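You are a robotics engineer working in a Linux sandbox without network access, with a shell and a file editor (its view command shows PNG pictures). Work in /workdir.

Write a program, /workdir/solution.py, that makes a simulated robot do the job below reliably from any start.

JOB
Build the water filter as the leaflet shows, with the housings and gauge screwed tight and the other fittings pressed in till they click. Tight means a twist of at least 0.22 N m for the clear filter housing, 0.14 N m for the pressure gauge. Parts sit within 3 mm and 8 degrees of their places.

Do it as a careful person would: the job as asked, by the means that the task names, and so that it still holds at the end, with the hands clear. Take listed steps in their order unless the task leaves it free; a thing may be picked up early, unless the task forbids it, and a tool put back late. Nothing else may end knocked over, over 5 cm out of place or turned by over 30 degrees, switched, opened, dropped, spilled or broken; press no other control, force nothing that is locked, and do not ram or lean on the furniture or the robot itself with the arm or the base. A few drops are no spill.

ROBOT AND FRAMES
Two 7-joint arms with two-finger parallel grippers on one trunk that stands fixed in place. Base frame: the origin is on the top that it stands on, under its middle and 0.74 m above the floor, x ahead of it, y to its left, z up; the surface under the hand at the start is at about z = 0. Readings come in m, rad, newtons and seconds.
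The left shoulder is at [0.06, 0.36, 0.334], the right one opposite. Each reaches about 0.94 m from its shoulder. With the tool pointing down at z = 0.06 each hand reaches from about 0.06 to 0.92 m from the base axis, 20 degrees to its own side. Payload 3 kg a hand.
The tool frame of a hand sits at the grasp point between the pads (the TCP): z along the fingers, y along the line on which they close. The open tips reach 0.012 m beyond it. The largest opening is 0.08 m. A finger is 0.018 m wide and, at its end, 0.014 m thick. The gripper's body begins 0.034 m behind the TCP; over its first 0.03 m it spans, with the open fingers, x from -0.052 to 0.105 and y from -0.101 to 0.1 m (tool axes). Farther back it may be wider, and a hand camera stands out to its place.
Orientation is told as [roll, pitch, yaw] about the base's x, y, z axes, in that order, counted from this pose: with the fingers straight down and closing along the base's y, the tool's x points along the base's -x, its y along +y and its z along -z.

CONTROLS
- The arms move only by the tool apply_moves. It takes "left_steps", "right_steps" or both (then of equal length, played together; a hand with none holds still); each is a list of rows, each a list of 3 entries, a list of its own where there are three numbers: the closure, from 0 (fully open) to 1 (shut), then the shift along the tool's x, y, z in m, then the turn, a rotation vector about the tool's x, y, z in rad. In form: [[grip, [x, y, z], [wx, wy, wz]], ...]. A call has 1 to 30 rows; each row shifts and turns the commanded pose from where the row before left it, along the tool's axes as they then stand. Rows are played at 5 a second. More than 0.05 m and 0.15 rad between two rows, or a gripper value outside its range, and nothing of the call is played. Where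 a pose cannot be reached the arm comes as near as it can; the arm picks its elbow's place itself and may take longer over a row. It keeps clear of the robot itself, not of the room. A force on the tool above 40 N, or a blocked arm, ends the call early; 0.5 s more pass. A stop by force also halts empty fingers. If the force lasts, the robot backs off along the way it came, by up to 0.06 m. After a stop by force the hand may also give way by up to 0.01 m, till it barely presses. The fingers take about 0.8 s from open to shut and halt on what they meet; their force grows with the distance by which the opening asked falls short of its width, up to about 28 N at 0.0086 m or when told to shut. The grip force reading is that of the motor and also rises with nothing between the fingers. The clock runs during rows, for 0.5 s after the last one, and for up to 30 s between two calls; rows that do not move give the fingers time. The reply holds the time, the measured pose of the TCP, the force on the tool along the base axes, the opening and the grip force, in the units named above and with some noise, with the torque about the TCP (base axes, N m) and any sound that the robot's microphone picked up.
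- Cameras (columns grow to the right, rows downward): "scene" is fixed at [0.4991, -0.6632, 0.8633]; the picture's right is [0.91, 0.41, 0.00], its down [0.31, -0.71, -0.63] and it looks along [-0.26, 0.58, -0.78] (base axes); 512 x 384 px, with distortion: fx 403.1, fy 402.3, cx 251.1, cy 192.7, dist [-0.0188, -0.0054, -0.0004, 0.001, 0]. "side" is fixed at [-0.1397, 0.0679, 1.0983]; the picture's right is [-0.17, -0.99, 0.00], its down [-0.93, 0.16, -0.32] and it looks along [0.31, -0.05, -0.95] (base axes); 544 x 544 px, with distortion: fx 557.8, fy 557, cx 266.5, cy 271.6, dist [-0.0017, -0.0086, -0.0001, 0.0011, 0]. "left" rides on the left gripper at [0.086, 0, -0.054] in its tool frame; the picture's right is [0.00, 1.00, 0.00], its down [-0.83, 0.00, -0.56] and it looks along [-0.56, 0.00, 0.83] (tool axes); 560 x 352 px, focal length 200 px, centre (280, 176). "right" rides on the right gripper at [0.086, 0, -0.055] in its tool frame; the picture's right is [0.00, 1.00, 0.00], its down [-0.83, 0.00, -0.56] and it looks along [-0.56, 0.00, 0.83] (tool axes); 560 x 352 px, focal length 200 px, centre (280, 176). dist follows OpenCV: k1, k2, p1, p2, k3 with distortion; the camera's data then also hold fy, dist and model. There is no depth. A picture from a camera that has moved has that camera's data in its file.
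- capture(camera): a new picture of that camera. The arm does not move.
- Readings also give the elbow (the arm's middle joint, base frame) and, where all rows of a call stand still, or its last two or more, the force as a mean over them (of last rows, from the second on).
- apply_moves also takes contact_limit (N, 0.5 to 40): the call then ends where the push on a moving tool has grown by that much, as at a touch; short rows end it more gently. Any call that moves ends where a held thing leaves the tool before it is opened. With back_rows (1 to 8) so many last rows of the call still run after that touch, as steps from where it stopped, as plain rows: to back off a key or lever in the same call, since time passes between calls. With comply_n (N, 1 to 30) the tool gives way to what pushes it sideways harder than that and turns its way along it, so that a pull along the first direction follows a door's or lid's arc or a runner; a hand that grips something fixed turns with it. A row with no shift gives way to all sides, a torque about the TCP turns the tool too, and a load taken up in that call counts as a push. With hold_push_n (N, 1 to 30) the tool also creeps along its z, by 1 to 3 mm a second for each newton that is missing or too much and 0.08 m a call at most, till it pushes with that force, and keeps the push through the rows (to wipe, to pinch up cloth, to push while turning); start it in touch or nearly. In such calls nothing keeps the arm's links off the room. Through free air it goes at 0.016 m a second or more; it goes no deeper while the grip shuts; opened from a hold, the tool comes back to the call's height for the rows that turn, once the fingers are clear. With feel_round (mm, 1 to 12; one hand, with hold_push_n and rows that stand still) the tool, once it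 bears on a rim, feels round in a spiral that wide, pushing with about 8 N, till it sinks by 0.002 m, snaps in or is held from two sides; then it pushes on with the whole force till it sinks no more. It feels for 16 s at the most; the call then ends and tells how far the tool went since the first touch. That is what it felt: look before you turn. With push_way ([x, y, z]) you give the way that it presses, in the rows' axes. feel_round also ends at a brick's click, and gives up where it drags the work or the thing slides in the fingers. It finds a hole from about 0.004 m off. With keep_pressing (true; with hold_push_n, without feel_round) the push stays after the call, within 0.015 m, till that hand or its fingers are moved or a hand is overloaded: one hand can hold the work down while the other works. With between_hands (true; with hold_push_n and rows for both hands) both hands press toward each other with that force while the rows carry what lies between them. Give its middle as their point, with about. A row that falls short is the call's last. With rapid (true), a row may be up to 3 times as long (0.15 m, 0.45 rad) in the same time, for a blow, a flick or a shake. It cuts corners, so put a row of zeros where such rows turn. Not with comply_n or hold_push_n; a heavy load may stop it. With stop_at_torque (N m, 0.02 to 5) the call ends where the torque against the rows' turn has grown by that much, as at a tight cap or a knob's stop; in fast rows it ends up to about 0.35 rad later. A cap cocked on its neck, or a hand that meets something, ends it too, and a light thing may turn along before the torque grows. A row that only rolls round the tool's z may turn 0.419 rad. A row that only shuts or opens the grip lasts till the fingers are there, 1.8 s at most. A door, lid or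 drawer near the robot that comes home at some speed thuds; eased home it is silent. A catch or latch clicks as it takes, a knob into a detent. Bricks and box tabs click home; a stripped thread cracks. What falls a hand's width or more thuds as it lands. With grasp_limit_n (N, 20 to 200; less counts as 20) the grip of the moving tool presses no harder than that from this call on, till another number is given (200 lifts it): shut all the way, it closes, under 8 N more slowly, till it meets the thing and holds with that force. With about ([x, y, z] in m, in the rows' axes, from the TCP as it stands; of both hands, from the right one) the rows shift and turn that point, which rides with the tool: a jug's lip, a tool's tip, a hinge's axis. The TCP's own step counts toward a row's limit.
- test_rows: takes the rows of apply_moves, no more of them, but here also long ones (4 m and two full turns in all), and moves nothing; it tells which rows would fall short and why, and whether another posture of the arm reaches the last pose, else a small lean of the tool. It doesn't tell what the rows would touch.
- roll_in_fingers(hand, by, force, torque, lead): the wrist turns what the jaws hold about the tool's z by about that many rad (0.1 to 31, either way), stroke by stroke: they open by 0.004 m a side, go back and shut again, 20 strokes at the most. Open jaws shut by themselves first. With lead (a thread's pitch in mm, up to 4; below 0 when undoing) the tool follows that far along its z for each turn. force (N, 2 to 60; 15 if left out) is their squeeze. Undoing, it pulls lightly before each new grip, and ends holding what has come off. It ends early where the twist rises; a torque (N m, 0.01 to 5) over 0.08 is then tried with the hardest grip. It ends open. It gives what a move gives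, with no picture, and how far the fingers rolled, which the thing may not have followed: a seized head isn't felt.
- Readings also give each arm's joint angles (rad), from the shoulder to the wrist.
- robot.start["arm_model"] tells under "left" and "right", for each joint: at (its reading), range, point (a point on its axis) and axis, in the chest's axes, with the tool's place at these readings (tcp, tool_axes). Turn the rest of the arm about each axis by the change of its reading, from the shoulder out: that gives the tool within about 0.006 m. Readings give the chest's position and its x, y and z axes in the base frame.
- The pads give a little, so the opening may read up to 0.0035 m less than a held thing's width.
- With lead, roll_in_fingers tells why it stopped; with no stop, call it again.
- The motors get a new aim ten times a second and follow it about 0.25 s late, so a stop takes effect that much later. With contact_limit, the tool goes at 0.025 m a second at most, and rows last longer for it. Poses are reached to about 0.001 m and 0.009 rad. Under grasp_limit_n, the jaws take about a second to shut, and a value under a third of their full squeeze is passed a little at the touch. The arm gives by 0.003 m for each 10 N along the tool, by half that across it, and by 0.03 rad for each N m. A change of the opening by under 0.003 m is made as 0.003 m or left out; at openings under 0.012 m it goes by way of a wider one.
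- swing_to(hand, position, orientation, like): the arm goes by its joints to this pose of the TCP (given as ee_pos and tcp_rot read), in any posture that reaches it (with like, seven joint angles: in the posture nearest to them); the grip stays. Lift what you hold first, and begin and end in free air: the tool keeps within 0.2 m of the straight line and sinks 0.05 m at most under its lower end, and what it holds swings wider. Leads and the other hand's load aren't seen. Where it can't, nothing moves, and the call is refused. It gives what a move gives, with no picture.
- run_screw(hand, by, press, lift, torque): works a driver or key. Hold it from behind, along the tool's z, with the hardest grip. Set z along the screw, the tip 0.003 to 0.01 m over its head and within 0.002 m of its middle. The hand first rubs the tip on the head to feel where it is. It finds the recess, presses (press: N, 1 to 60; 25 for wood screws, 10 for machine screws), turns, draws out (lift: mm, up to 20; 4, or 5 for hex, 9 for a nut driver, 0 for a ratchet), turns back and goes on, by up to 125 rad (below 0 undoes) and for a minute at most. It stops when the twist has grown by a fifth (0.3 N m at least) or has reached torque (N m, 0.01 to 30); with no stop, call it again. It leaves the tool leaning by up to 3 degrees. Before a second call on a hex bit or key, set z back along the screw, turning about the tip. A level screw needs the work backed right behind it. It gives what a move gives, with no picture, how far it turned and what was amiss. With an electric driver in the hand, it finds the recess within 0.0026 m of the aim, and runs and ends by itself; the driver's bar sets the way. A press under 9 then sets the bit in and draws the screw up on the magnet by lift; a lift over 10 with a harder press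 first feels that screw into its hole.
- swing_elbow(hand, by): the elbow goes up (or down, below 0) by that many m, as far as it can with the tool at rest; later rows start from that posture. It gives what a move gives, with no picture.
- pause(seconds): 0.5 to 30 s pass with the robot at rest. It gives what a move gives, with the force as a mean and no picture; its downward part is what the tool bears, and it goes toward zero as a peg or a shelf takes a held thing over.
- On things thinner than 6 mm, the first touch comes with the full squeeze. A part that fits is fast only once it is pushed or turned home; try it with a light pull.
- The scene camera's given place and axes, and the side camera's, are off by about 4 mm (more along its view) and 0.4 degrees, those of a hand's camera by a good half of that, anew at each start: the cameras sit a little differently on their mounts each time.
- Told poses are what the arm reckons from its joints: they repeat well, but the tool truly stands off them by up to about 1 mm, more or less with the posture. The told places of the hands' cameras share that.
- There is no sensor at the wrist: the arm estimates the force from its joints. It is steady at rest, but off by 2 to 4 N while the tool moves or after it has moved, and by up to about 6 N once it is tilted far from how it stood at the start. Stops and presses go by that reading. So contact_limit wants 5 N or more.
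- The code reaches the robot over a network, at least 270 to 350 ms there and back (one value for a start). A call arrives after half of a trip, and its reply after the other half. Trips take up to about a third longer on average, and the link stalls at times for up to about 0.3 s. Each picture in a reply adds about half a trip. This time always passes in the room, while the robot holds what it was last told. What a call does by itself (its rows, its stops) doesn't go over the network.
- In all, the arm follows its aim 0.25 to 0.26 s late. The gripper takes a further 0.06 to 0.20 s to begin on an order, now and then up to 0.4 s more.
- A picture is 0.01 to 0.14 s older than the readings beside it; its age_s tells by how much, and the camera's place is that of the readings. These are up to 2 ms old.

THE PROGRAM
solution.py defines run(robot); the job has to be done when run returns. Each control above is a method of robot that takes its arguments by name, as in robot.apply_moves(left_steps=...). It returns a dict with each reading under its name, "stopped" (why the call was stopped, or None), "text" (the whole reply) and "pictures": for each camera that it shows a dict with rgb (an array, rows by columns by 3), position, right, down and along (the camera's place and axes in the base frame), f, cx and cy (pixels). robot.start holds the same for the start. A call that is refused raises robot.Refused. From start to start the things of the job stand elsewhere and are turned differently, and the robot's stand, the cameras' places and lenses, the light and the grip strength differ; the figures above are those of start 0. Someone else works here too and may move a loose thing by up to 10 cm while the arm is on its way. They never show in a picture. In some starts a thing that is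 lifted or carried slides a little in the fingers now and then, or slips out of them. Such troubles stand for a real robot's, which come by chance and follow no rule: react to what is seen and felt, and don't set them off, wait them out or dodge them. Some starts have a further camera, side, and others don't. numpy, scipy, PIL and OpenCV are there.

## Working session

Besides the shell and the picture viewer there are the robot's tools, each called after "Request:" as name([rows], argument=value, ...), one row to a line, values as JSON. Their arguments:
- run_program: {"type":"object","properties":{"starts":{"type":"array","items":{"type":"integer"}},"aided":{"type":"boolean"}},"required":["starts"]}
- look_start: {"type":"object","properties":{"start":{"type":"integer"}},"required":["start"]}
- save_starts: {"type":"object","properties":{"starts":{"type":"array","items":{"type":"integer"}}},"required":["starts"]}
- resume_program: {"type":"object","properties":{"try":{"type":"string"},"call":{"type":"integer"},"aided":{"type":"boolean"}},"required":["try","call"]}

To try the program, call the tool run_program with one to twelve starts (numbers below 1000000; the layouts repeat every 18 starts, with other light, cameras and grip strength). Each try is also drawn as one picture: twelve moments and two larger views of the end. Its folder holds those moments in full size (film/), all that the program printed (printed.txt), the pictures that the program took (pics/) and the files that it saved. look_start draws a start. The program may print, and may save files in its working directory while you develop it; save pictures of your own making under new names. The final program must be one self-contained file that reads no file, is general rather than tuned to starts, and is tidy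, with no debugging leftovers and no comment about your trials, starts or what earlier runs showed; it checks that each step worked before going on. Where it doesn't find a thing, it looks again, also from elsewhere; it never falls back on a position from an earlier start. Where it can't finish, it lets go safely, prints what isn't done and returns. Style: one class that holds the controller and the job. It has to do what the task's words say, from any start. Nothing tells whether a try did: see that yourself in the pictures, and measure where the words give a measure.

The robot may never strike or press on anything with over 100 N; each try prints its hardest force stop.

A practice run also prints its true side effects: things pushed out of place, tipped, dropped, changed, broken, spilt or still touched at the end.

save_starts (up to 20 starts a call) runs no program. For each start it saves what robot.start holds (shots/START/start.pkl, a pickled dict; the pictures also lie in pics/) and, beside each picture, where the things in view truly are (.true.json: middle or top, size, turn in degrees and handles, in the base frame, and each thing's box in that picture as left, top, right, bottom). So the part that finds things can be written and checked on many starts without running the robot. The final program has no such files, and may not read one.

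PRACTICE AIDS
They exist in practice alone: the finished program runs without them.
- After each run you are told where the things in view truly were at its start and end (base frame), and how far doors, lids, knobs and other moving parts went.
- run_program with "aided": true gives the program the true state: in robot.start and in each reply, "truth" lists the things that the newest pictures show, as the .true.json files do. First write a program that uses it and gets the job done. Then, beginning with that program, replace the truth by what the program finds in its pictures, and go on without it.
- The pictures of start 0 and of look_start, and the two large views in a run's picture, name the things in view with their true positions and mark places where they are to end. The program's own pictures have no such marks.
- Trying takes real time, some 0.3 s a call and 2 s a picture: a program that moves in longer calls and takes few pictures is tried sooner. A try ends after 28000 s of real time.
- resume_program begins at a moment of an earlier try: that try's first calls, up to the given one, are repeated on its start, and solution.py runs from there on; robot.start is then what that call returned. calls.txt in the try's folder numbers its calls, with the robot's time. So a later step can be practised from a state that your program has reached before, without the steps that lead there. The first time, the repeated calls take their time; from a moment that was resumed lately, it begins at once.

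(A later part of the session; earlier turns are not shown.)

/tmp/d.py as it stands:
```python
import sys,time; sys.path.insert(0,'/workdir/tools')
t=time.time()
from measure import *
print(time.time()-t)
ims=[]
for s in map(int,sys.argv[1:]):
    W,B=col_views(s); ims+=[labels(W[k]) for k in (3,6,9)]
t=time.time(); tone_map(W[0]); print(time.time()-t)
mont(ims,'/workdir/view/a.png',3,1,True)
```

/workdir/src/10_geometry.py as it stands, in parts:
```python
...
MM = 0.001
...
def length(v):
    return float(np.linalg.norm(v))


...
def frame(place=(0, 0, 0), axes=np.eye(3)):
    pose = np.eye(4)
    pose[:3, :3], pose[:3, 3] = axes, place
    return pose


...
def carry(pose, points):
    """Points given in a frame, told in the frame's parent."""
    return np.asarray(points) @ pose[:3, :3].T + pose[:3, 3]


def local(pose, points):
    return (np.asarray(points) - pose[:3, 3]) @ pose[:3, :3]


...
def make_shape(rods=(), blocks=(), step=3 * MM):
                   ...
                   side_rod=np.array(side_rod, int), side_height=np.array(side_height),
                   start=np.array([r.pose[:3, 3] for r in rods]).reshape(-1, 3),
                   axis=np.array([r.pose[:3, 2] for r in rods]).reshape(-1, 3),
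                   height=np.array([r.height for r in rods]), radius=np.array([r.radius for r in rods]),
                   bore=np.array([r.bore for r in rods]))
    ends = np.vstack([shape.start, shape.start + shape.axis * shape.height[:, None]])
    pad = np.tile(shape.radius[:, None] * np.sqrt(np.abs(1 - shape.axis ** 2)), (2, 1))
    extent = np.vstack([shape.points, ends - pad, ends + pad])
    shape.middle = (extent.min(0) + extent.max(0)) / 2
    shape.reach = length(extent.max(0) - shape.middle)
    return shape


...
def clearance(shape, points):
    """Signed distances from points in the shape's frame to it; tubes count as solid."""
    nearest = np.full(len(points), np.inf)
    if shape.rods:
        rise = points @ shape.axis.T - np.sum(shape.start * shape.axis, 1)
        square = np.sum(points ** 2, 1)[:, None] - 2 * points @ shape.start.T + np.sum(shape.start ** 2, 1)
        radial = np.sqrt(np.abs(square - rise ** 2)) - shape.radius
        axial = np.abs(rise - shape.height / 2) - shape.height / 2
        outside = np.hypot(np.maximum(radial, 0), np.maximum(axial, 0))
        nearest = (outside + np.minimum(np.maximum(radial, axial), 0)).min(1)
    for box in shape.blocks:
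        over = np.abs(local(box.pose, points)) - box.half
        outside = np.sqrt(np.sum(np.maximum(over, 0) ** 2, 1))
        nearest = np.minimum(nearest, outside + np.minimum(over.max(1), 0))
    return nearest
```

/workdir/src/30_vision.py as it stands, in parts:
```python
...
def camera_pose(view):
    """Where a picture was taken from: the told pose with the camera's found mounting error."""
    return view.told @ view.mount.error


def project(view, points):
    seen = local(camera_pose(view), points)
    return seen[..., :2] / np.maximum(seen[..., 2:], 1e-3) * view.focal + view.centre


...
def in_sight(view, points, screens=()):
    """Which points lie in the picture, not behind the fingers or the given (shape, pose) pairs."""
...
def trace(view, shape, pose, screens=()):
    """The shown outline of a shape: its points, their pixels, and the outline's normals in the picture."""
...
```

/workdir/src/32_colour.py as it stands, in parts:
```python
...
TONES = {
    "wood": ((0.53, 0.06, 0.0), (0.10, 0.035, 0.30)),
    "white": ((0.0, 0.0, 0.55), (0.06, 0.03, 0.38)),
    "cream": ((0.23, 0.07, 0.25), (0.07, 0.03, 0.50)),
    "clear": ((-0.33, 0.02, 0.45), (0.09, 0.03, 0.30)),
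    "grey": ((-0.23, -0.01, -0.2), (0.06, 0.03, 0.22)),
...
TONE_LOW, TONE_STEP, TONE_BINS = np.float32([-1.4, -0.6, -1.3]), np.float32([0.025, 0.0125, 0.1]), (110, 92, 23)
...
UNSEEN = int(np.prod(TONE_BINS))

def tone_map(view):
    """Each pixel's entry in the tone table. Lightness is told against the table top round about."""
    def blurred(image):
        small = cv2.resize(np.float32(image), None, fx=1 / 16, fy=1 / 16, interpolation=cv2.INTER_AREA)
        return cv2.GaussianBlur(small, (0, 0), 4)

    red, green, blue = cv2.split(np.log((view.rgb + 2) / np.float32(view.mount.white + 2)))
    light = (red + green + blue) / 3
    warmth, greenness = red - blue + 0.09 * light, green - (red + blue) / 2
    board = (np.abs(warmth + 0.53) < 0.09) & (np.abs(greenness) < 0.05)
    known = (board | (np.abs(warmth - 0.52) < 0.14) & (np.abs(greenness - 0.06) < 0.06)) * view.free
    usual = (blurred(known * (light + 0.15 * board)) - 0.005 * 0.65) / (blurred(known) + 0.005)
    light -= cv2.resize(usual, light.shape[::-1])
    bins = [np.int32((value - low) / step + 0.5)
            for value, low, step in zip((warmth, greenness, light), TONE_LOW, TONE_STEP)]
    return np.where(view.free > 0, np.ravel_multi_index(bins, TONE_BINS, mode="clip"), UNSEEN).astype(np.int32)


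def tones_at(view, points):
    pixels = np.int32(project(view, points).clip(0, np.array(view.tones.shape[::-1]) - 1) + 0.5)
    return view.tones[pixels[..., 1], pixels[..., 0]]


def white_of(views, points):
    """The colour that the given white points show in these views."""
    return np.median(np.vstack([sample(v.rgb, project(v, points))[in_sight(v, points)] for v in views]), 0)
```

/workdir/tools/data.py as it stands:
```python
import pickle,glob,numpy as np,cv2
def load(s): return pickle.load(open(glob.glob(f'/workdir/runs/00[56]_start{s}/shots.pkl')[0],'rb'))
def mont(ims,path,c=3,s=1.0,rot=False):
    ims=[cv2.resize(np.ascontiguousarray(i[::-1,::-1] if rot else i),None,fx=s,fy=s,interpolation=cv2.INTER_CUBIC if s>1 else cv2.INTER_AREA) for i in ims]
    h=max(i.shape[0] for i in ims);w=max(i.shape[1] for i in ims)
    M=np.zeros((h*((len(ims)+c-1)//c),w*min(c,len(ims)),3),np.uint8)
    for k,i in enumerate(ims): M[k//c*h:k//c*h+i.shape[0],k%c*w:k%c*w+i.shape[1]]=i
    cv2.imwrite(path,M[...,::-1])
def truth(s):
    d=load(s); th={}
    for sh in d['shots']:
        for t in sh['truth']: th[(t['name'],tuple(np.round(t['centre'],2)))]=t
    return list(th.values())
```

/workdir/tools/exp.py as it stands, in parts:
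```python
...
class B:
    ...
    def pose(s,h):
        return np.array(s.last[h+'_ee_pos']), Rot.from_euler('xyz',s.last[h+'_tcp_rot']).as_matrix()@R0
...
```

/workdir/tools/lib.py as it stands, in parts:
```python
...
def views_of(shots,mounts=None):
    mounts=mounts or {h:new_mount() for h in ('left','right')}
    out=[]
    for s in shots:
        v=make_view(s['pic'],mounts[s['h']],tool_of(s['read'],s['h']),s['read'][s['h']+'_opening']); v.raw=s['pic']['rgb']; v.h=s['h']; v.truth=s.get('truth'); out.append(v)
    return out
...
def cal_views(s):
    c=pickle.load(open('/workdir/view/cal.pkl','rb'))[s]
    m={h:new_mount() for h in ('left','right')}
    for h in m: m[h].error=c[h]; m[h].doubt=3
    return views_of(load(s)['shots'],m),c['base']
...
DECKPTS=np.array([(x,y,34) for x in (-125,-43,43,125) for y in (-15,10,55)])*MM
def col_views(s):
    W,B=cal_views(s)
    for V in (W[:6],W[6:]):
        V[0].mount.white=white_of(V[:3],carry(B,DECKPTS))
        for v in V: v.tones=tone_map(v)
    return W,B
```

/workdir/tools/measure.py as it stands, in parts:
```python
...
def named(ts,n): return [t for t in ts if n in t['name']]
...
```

View /workdir/view/a.png

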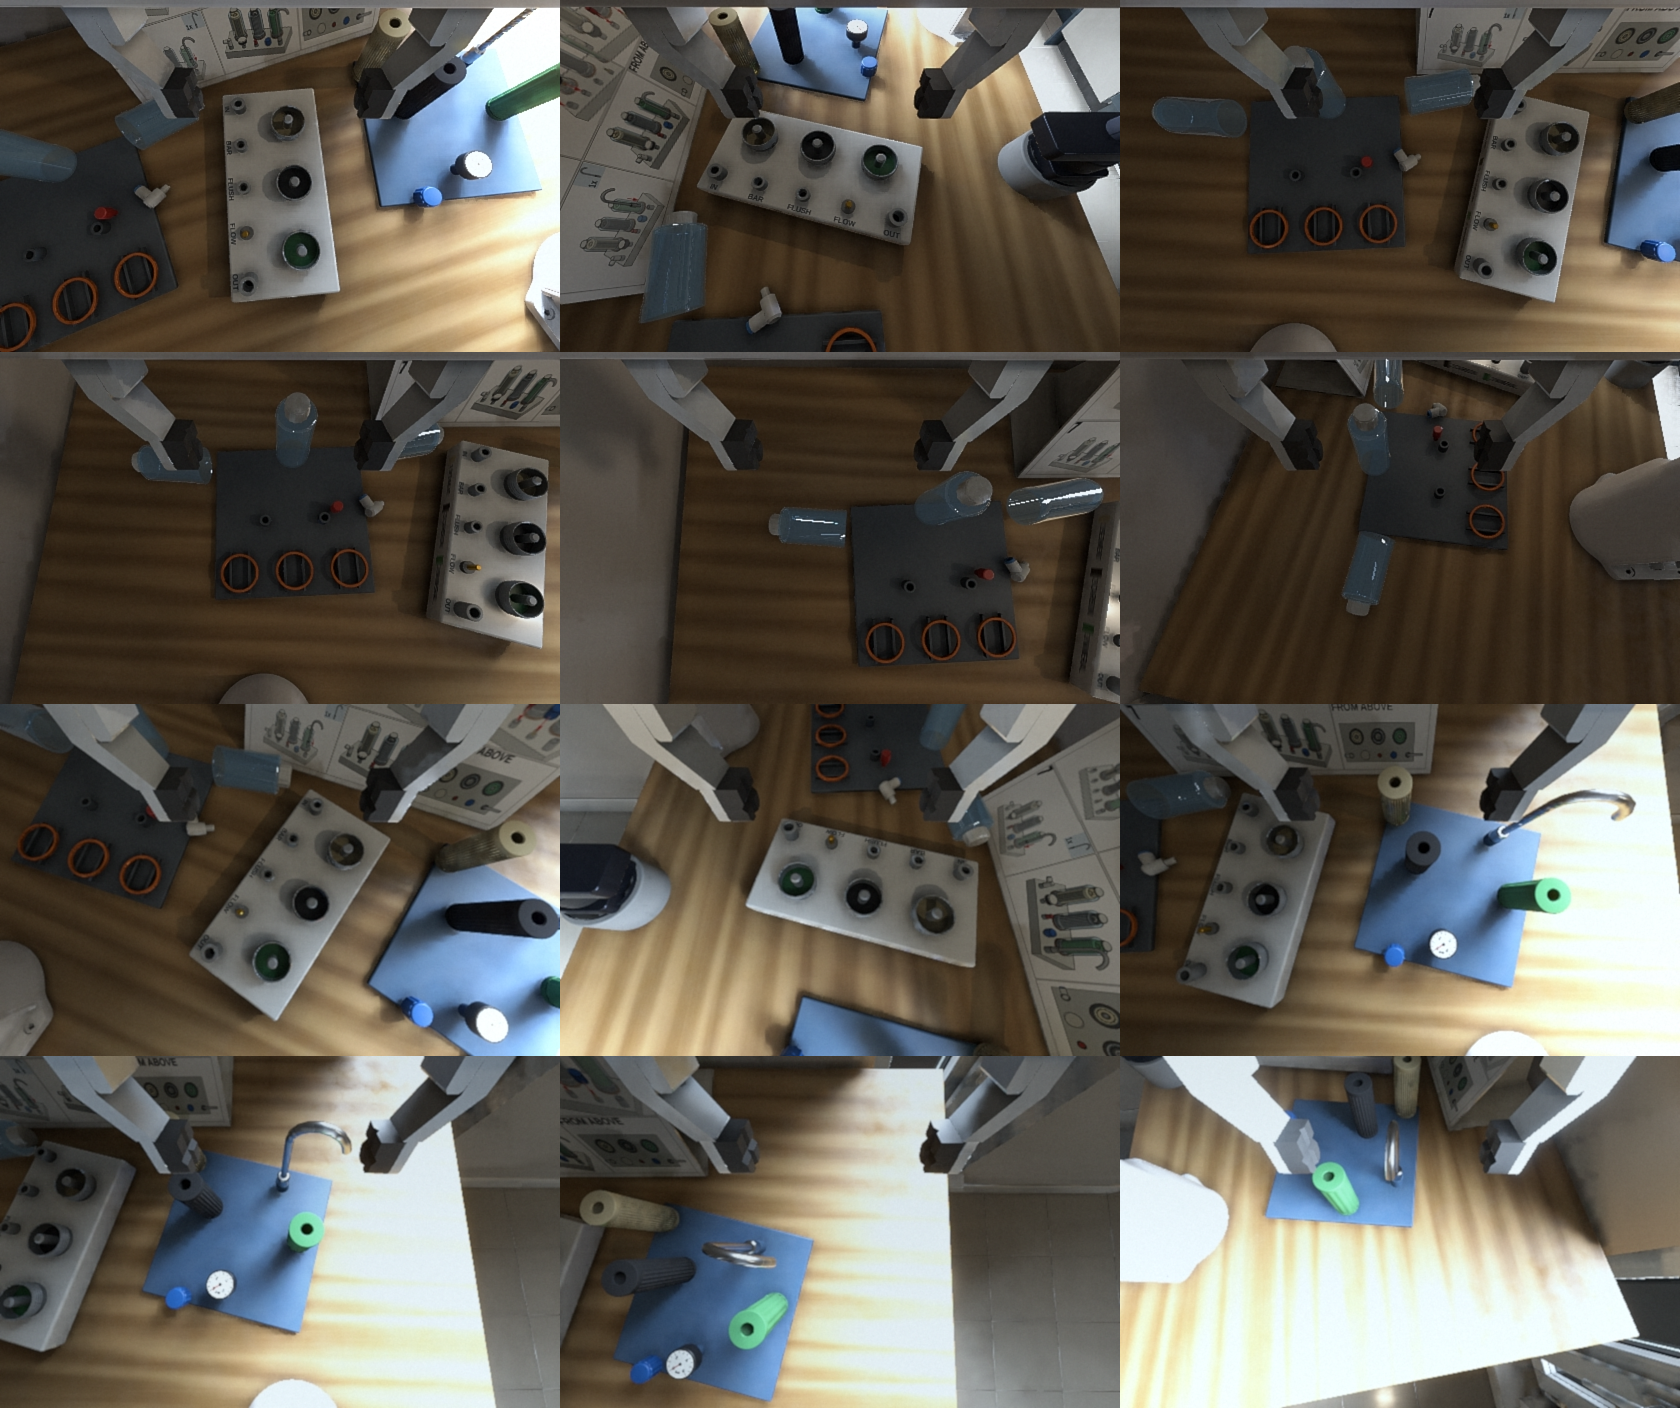

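```bash
cd /workdir && python - <<'E'
s=open('src/32_colour.py').read()
a=s.index('def tone_map'); b=s.index('def tones_at')
s=s[:a]+'''def colour_cast(warmth, greenness, weight):
    """The shift of warmth and greenness that best explains the pixels as table, boards and white things."""
    span, step = (np.arange(-40, 41), np.arange(-20, 21)), TONE_STEP[:2]
    counts = np.histogram2d(warmth.ravel() / step[0], greenness.ravel() / step[1], weights=weight.ravel(),
                            bins=(np.arange(-56.5, 57), np.arange(-28.5, 29)))[0]
    grid = np.stack(np.meshgrid(*span, indexing="ij"), -1) * step
    likely = sum(np.exp(-0.5 * np.sum(((grid - TONES[name][0][:2]) / TONES[name][1][:2]) ** 2, -1)) * share
                 for name, share in (("white", 1), ("wood", 0.6), ("azure", 0.6), ("grey", 0.3)))
    fit = cv2.matchTemplate(np.float32(counts), np.float32(np.log1p(likely / 0.05)), cv2.TM_CCORR)
    return (np.unravel_index(fit.argmax(), fit.shape) - np.array([16, 8])) * step


def tone_map(view):
    """Each pixel's entry in the tone table. Lightness is told against the table top round about."""
    def blurred(image):
        small = cv2.resize(np.float32(image), None, fx=1 / 16, fy=1 / 16, interpolation=cv2.INTER_AREA)
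        return cv2.GaussianBlur(small, (0, 0), 4) + 0.01 * small.mean() + 1e-9

    def near(name):
        (warm, green, _), (spread, _, _) = TONES[name]
        return (np.abs(warmth - warm) < 1.4 * spread) & (np.abs(greenness - green) < 0.06)

    red, green, blue = cv2.split(np.log(view.rgb + 2))
    light = (red + green + blue) / 3 - math.log(140)
    warmth, greenness = red - blue + 0.09 * light, green - (red + blue) / 2
    weight = ((view.rgb.max(2) < 245) * (2 - view.free))[::4, ::4]
    cast_warmth, cast_greenness = colour_cast(warmth[::4, ::4], greenness[::4, ::4], weight)
    warmth, greenness = warmth - float(cast_warmth), greenness - float(cast_greenness)
    known = {name: near(name) * view.free * share for name, share in (("wood", 1), ("azure", 1), ("white", 0.05))}
    usual = blurred(sum(mask * (light - TONES[name][0][2]) for name, mask in known.items()))
    light -= cv2.resize(usual / blurred(sum(known.values())), light.shape[::-1])
    bins = [np.int32((value - low) / step + 0.5)
            for value, low, step in zip((warmth, greenness, light), TONE_LOW, TONE_STEP)]
    return np.where(view.free > 0, np.ravel_multi_index(bins, TONE_BINS, mode="clip"), UNSEEN).astype(np.int32)


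'''+s[b:s.index('\n\ndef white_of')]
open('src/32_colour.py','w').write(s)
s=open('tools/lib.py').read()
s=s.replace("        V[0].mount.white=white_of(V[:3],carry(B,DECKPTS))\n","")
open('tools/lib.py','w').write(s)
E
OMP_NUM_THREADS=1 python /tmp/d.py 1 5 8 12
```

```text
0.2763211727142334
0.012011528015136719
```

View /workdir/view/a.png

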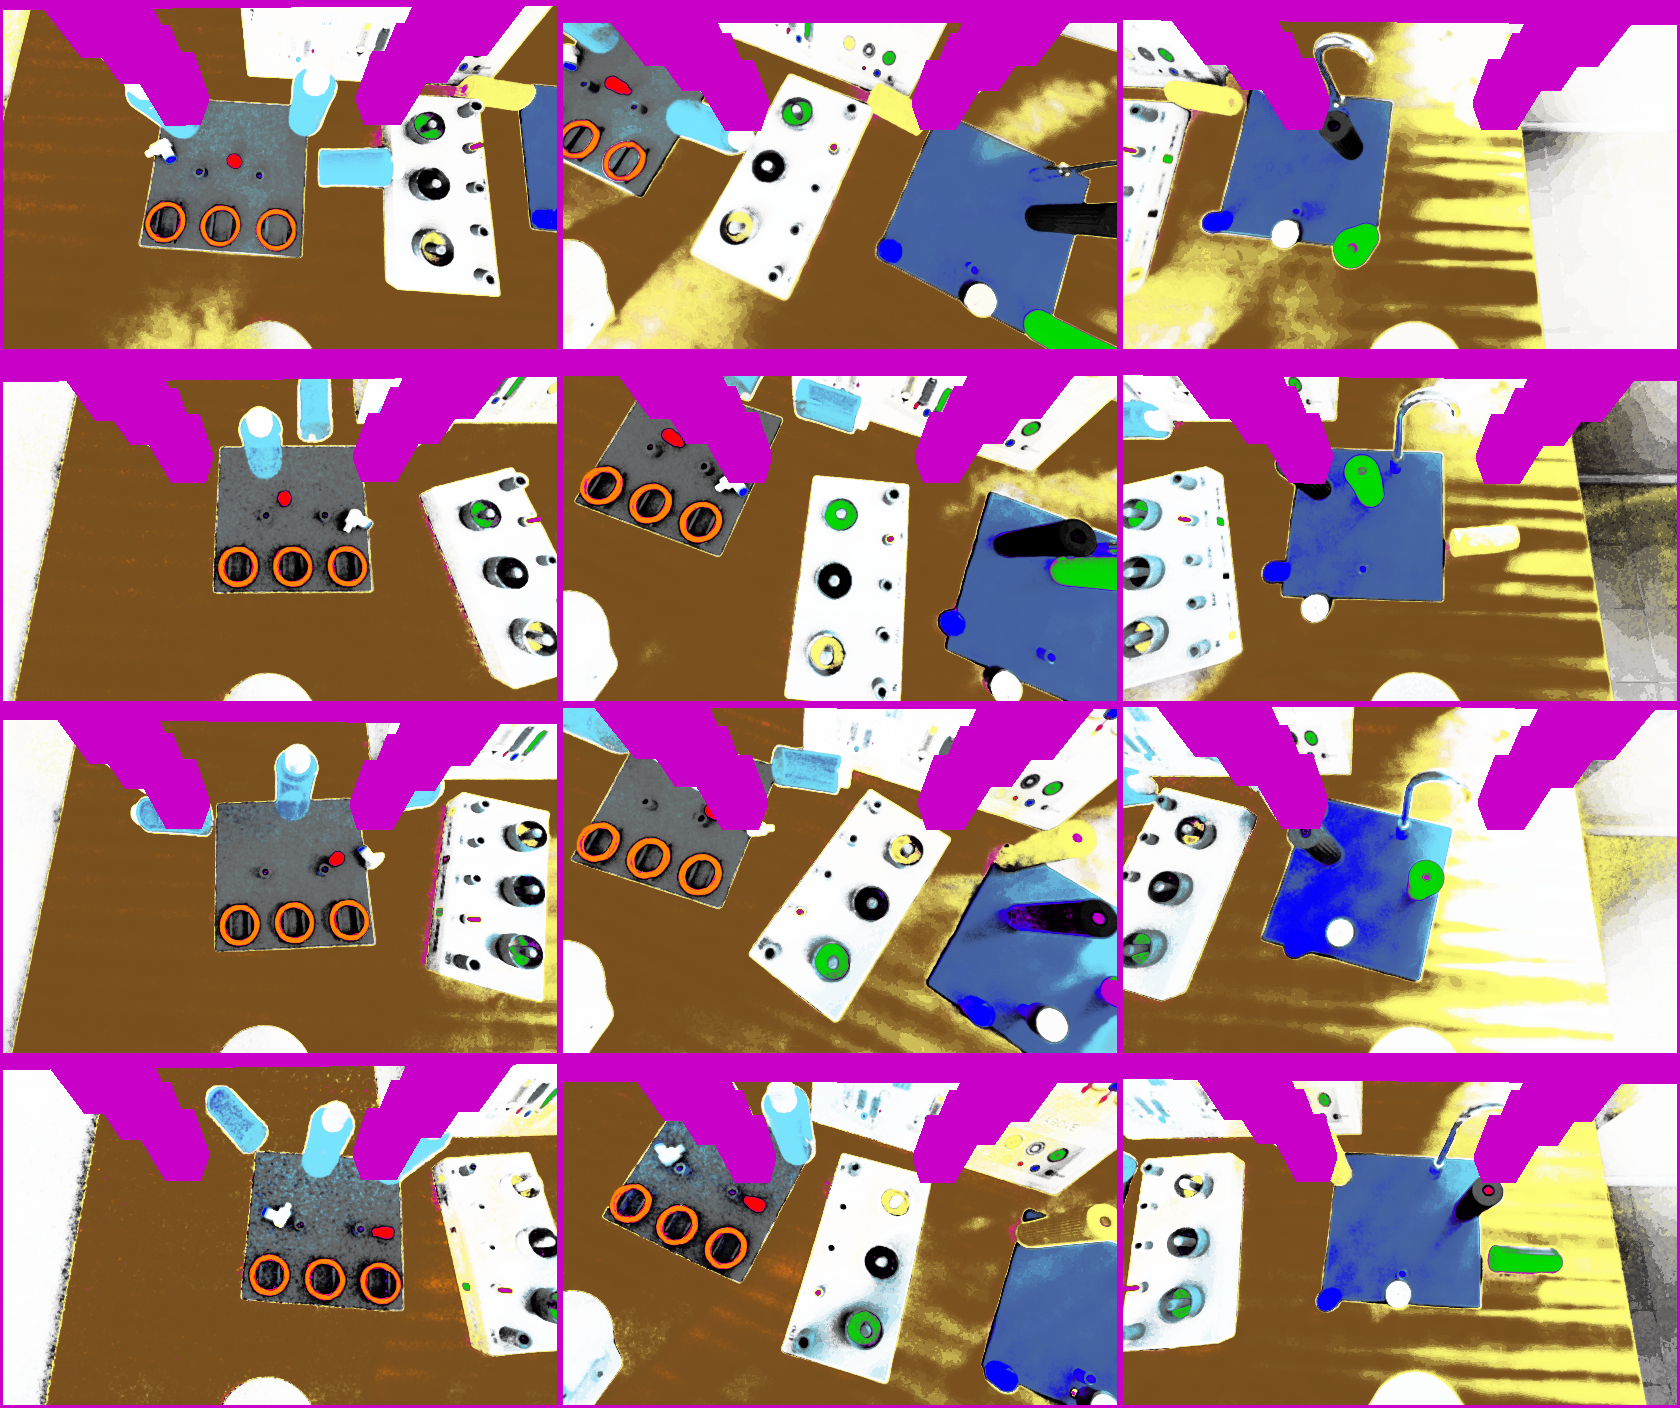

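```bash
cd /workdir && python - <<'E'
s=open('src/10_geometry.py').read()
s=s.replace('''    """Signed distances from points in the shape's frame to it; tubes count as solid."""''','''    """Signed distances to a shape from points in its frame."""''')
s=s.replace('''        radial = np.sqrt(np.abs(square - rise ** 2)) - shape.radius
''','''        aside = np.sqrt(np.abs(square - rise ** 2))
        radial = np.maximum(aside - shape.radius, np.where(shape.bore > 0, shape.bore, -1) - aside)
''')
s=s.replace('''    shape.middle = (extent.min(0) + extent.max(0)) / 2
''','''    shape.middle = (extent.min(0) + extent.max(0)) / 2
''')
s+='''

def skin(shape, count):
    """About `count` points spread over a shape's open faces, with their normals, areas and colours."""
    faces = []
    for r in shape.rods:
        faces += [(r, 0, 2 * math.pi * r.radius * r.height)]
        faces += [(r, end, math.pi * (r.radius ** 2 - r.bore ** 2)) for end in (-1, 1)]
    for b in shape.blocks:
        faces += [(b, way, 4 * np.prod(b.half) / abs(b.half @ way)) for way in (X, Y, Z, -X, -Y, -Z)]
    total, rows = sum(area for _, _, area in faces), []
    for index, (solid, way, area) in enumerate(faces):
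        number = max(2, round(count * area / total))
        u, v = (np.arange(number)[:, None] + 0.5) / number, (np.arange(number)[:, None] + index / 3) * 0.618034 % 1
        if np.ndim(way):
            first, second = np.roll(way, 1), np.roll(way, 2)
            normals, points = np.tile(way, (number, 1)), (way + (2 * u - 1) * first + (2 * v - 1) * second) * solid.half
        else:
            normals = np.cos(2 * math.pi * v) * X + np.sin(2 * math.pi * v) * Y
            points = normals * solid.radius + u * solid.height * Z
            if way:
                points = normals * np.sqrt(u * solid.radius ** 2 + (1 - u) * solid.bore ** 2)
                normals, points = np.tile(way * Z, (number, 1)), points + (way > 0) * solid.height * Z
        points, normals = carry(solid.pose, points), normals @ solid.pose[:3, :3].T
        bare = clearance(shape, points + 0.2 * MM * normals) > 0
        rows += [(point, normal, area / number, solid.colour) for point, normal in zip(points[bare], normals[bare])]
    points, normals, areas, colours = zip(*rows)
    return Record(points=np.array(points), normals=np.array(normals), areas=np.array(areas), colours=colours)
'''
open('src/10_geometry.py','w').write(s)
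E
cat > /tmp/b.py <<'E'
import sys; sys.path.insert(0,'/workdir/tools')
from measure import *
ims=[]
d=pickle.load(open('/workdir/runs/004_start4/shots.pkl','rb'))
v=views_of([d[18]])[0]
ims.append(crop(v,named(truth(4),'knob')[0]['centre'],0.03))
for s,n in ((0,'knob'),(0,'gauge'),(13,'knob'),(12,'stopper')):
    W,_=cal_views(s); t=named(truth(s),n)[0]
    V=sorted([v for v in W if in_sight(v,np.array([t['centre']]))[0]],key=lambda v:length(camera_pose(v)[:3,3]-t['centre']))
    for v in V[:6 if s==0 else 3]: ims.append(crop(v,t['centre'],0.035))
d=pickle.load(open('/workdir/runs/009_start1/shots.pkl','rb'))
for v in views_of(d)[:5]:
    t=named(v.truth,'knob')
    if t: ims.append(crop(v,t[0]['centre'],0.03))
mont(ims,'/workdir/view/a.png',6)
E
cat >> tools/lib.py <<'E'
def crop(v,c,r,size=260,items=()):
    p=project(v,np.array(c)); d=local(camera_pose(v),c)[2]; k=r*200/d
    M=np.array([[2*k/size,0,p[0]-k],[0,2*k/size,p[1]-k]])
    im=cv2.warpAffine(v.raw,M,(size,size),flags=cv2.INTER_CUBIC|cv2.WARP_INVERSE_MAP).astype(float)
    im=np.clip(im*240/(1+np.percentile(im,99.5)),0,255).astype(np.uint8)
    for sh,po in items:
        for q in trace(v,sh,po)[1]: cv2.circle(im,tuple(np.round((q-p+k)*size/2/k*16).astype(int).tolist()),12,(255,0,255),-1,cv2.LINE_AA,4)
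    return im
E
OMP_NUM_THREADS=1 python /tmp/b.py
```

```text
(no output)
```

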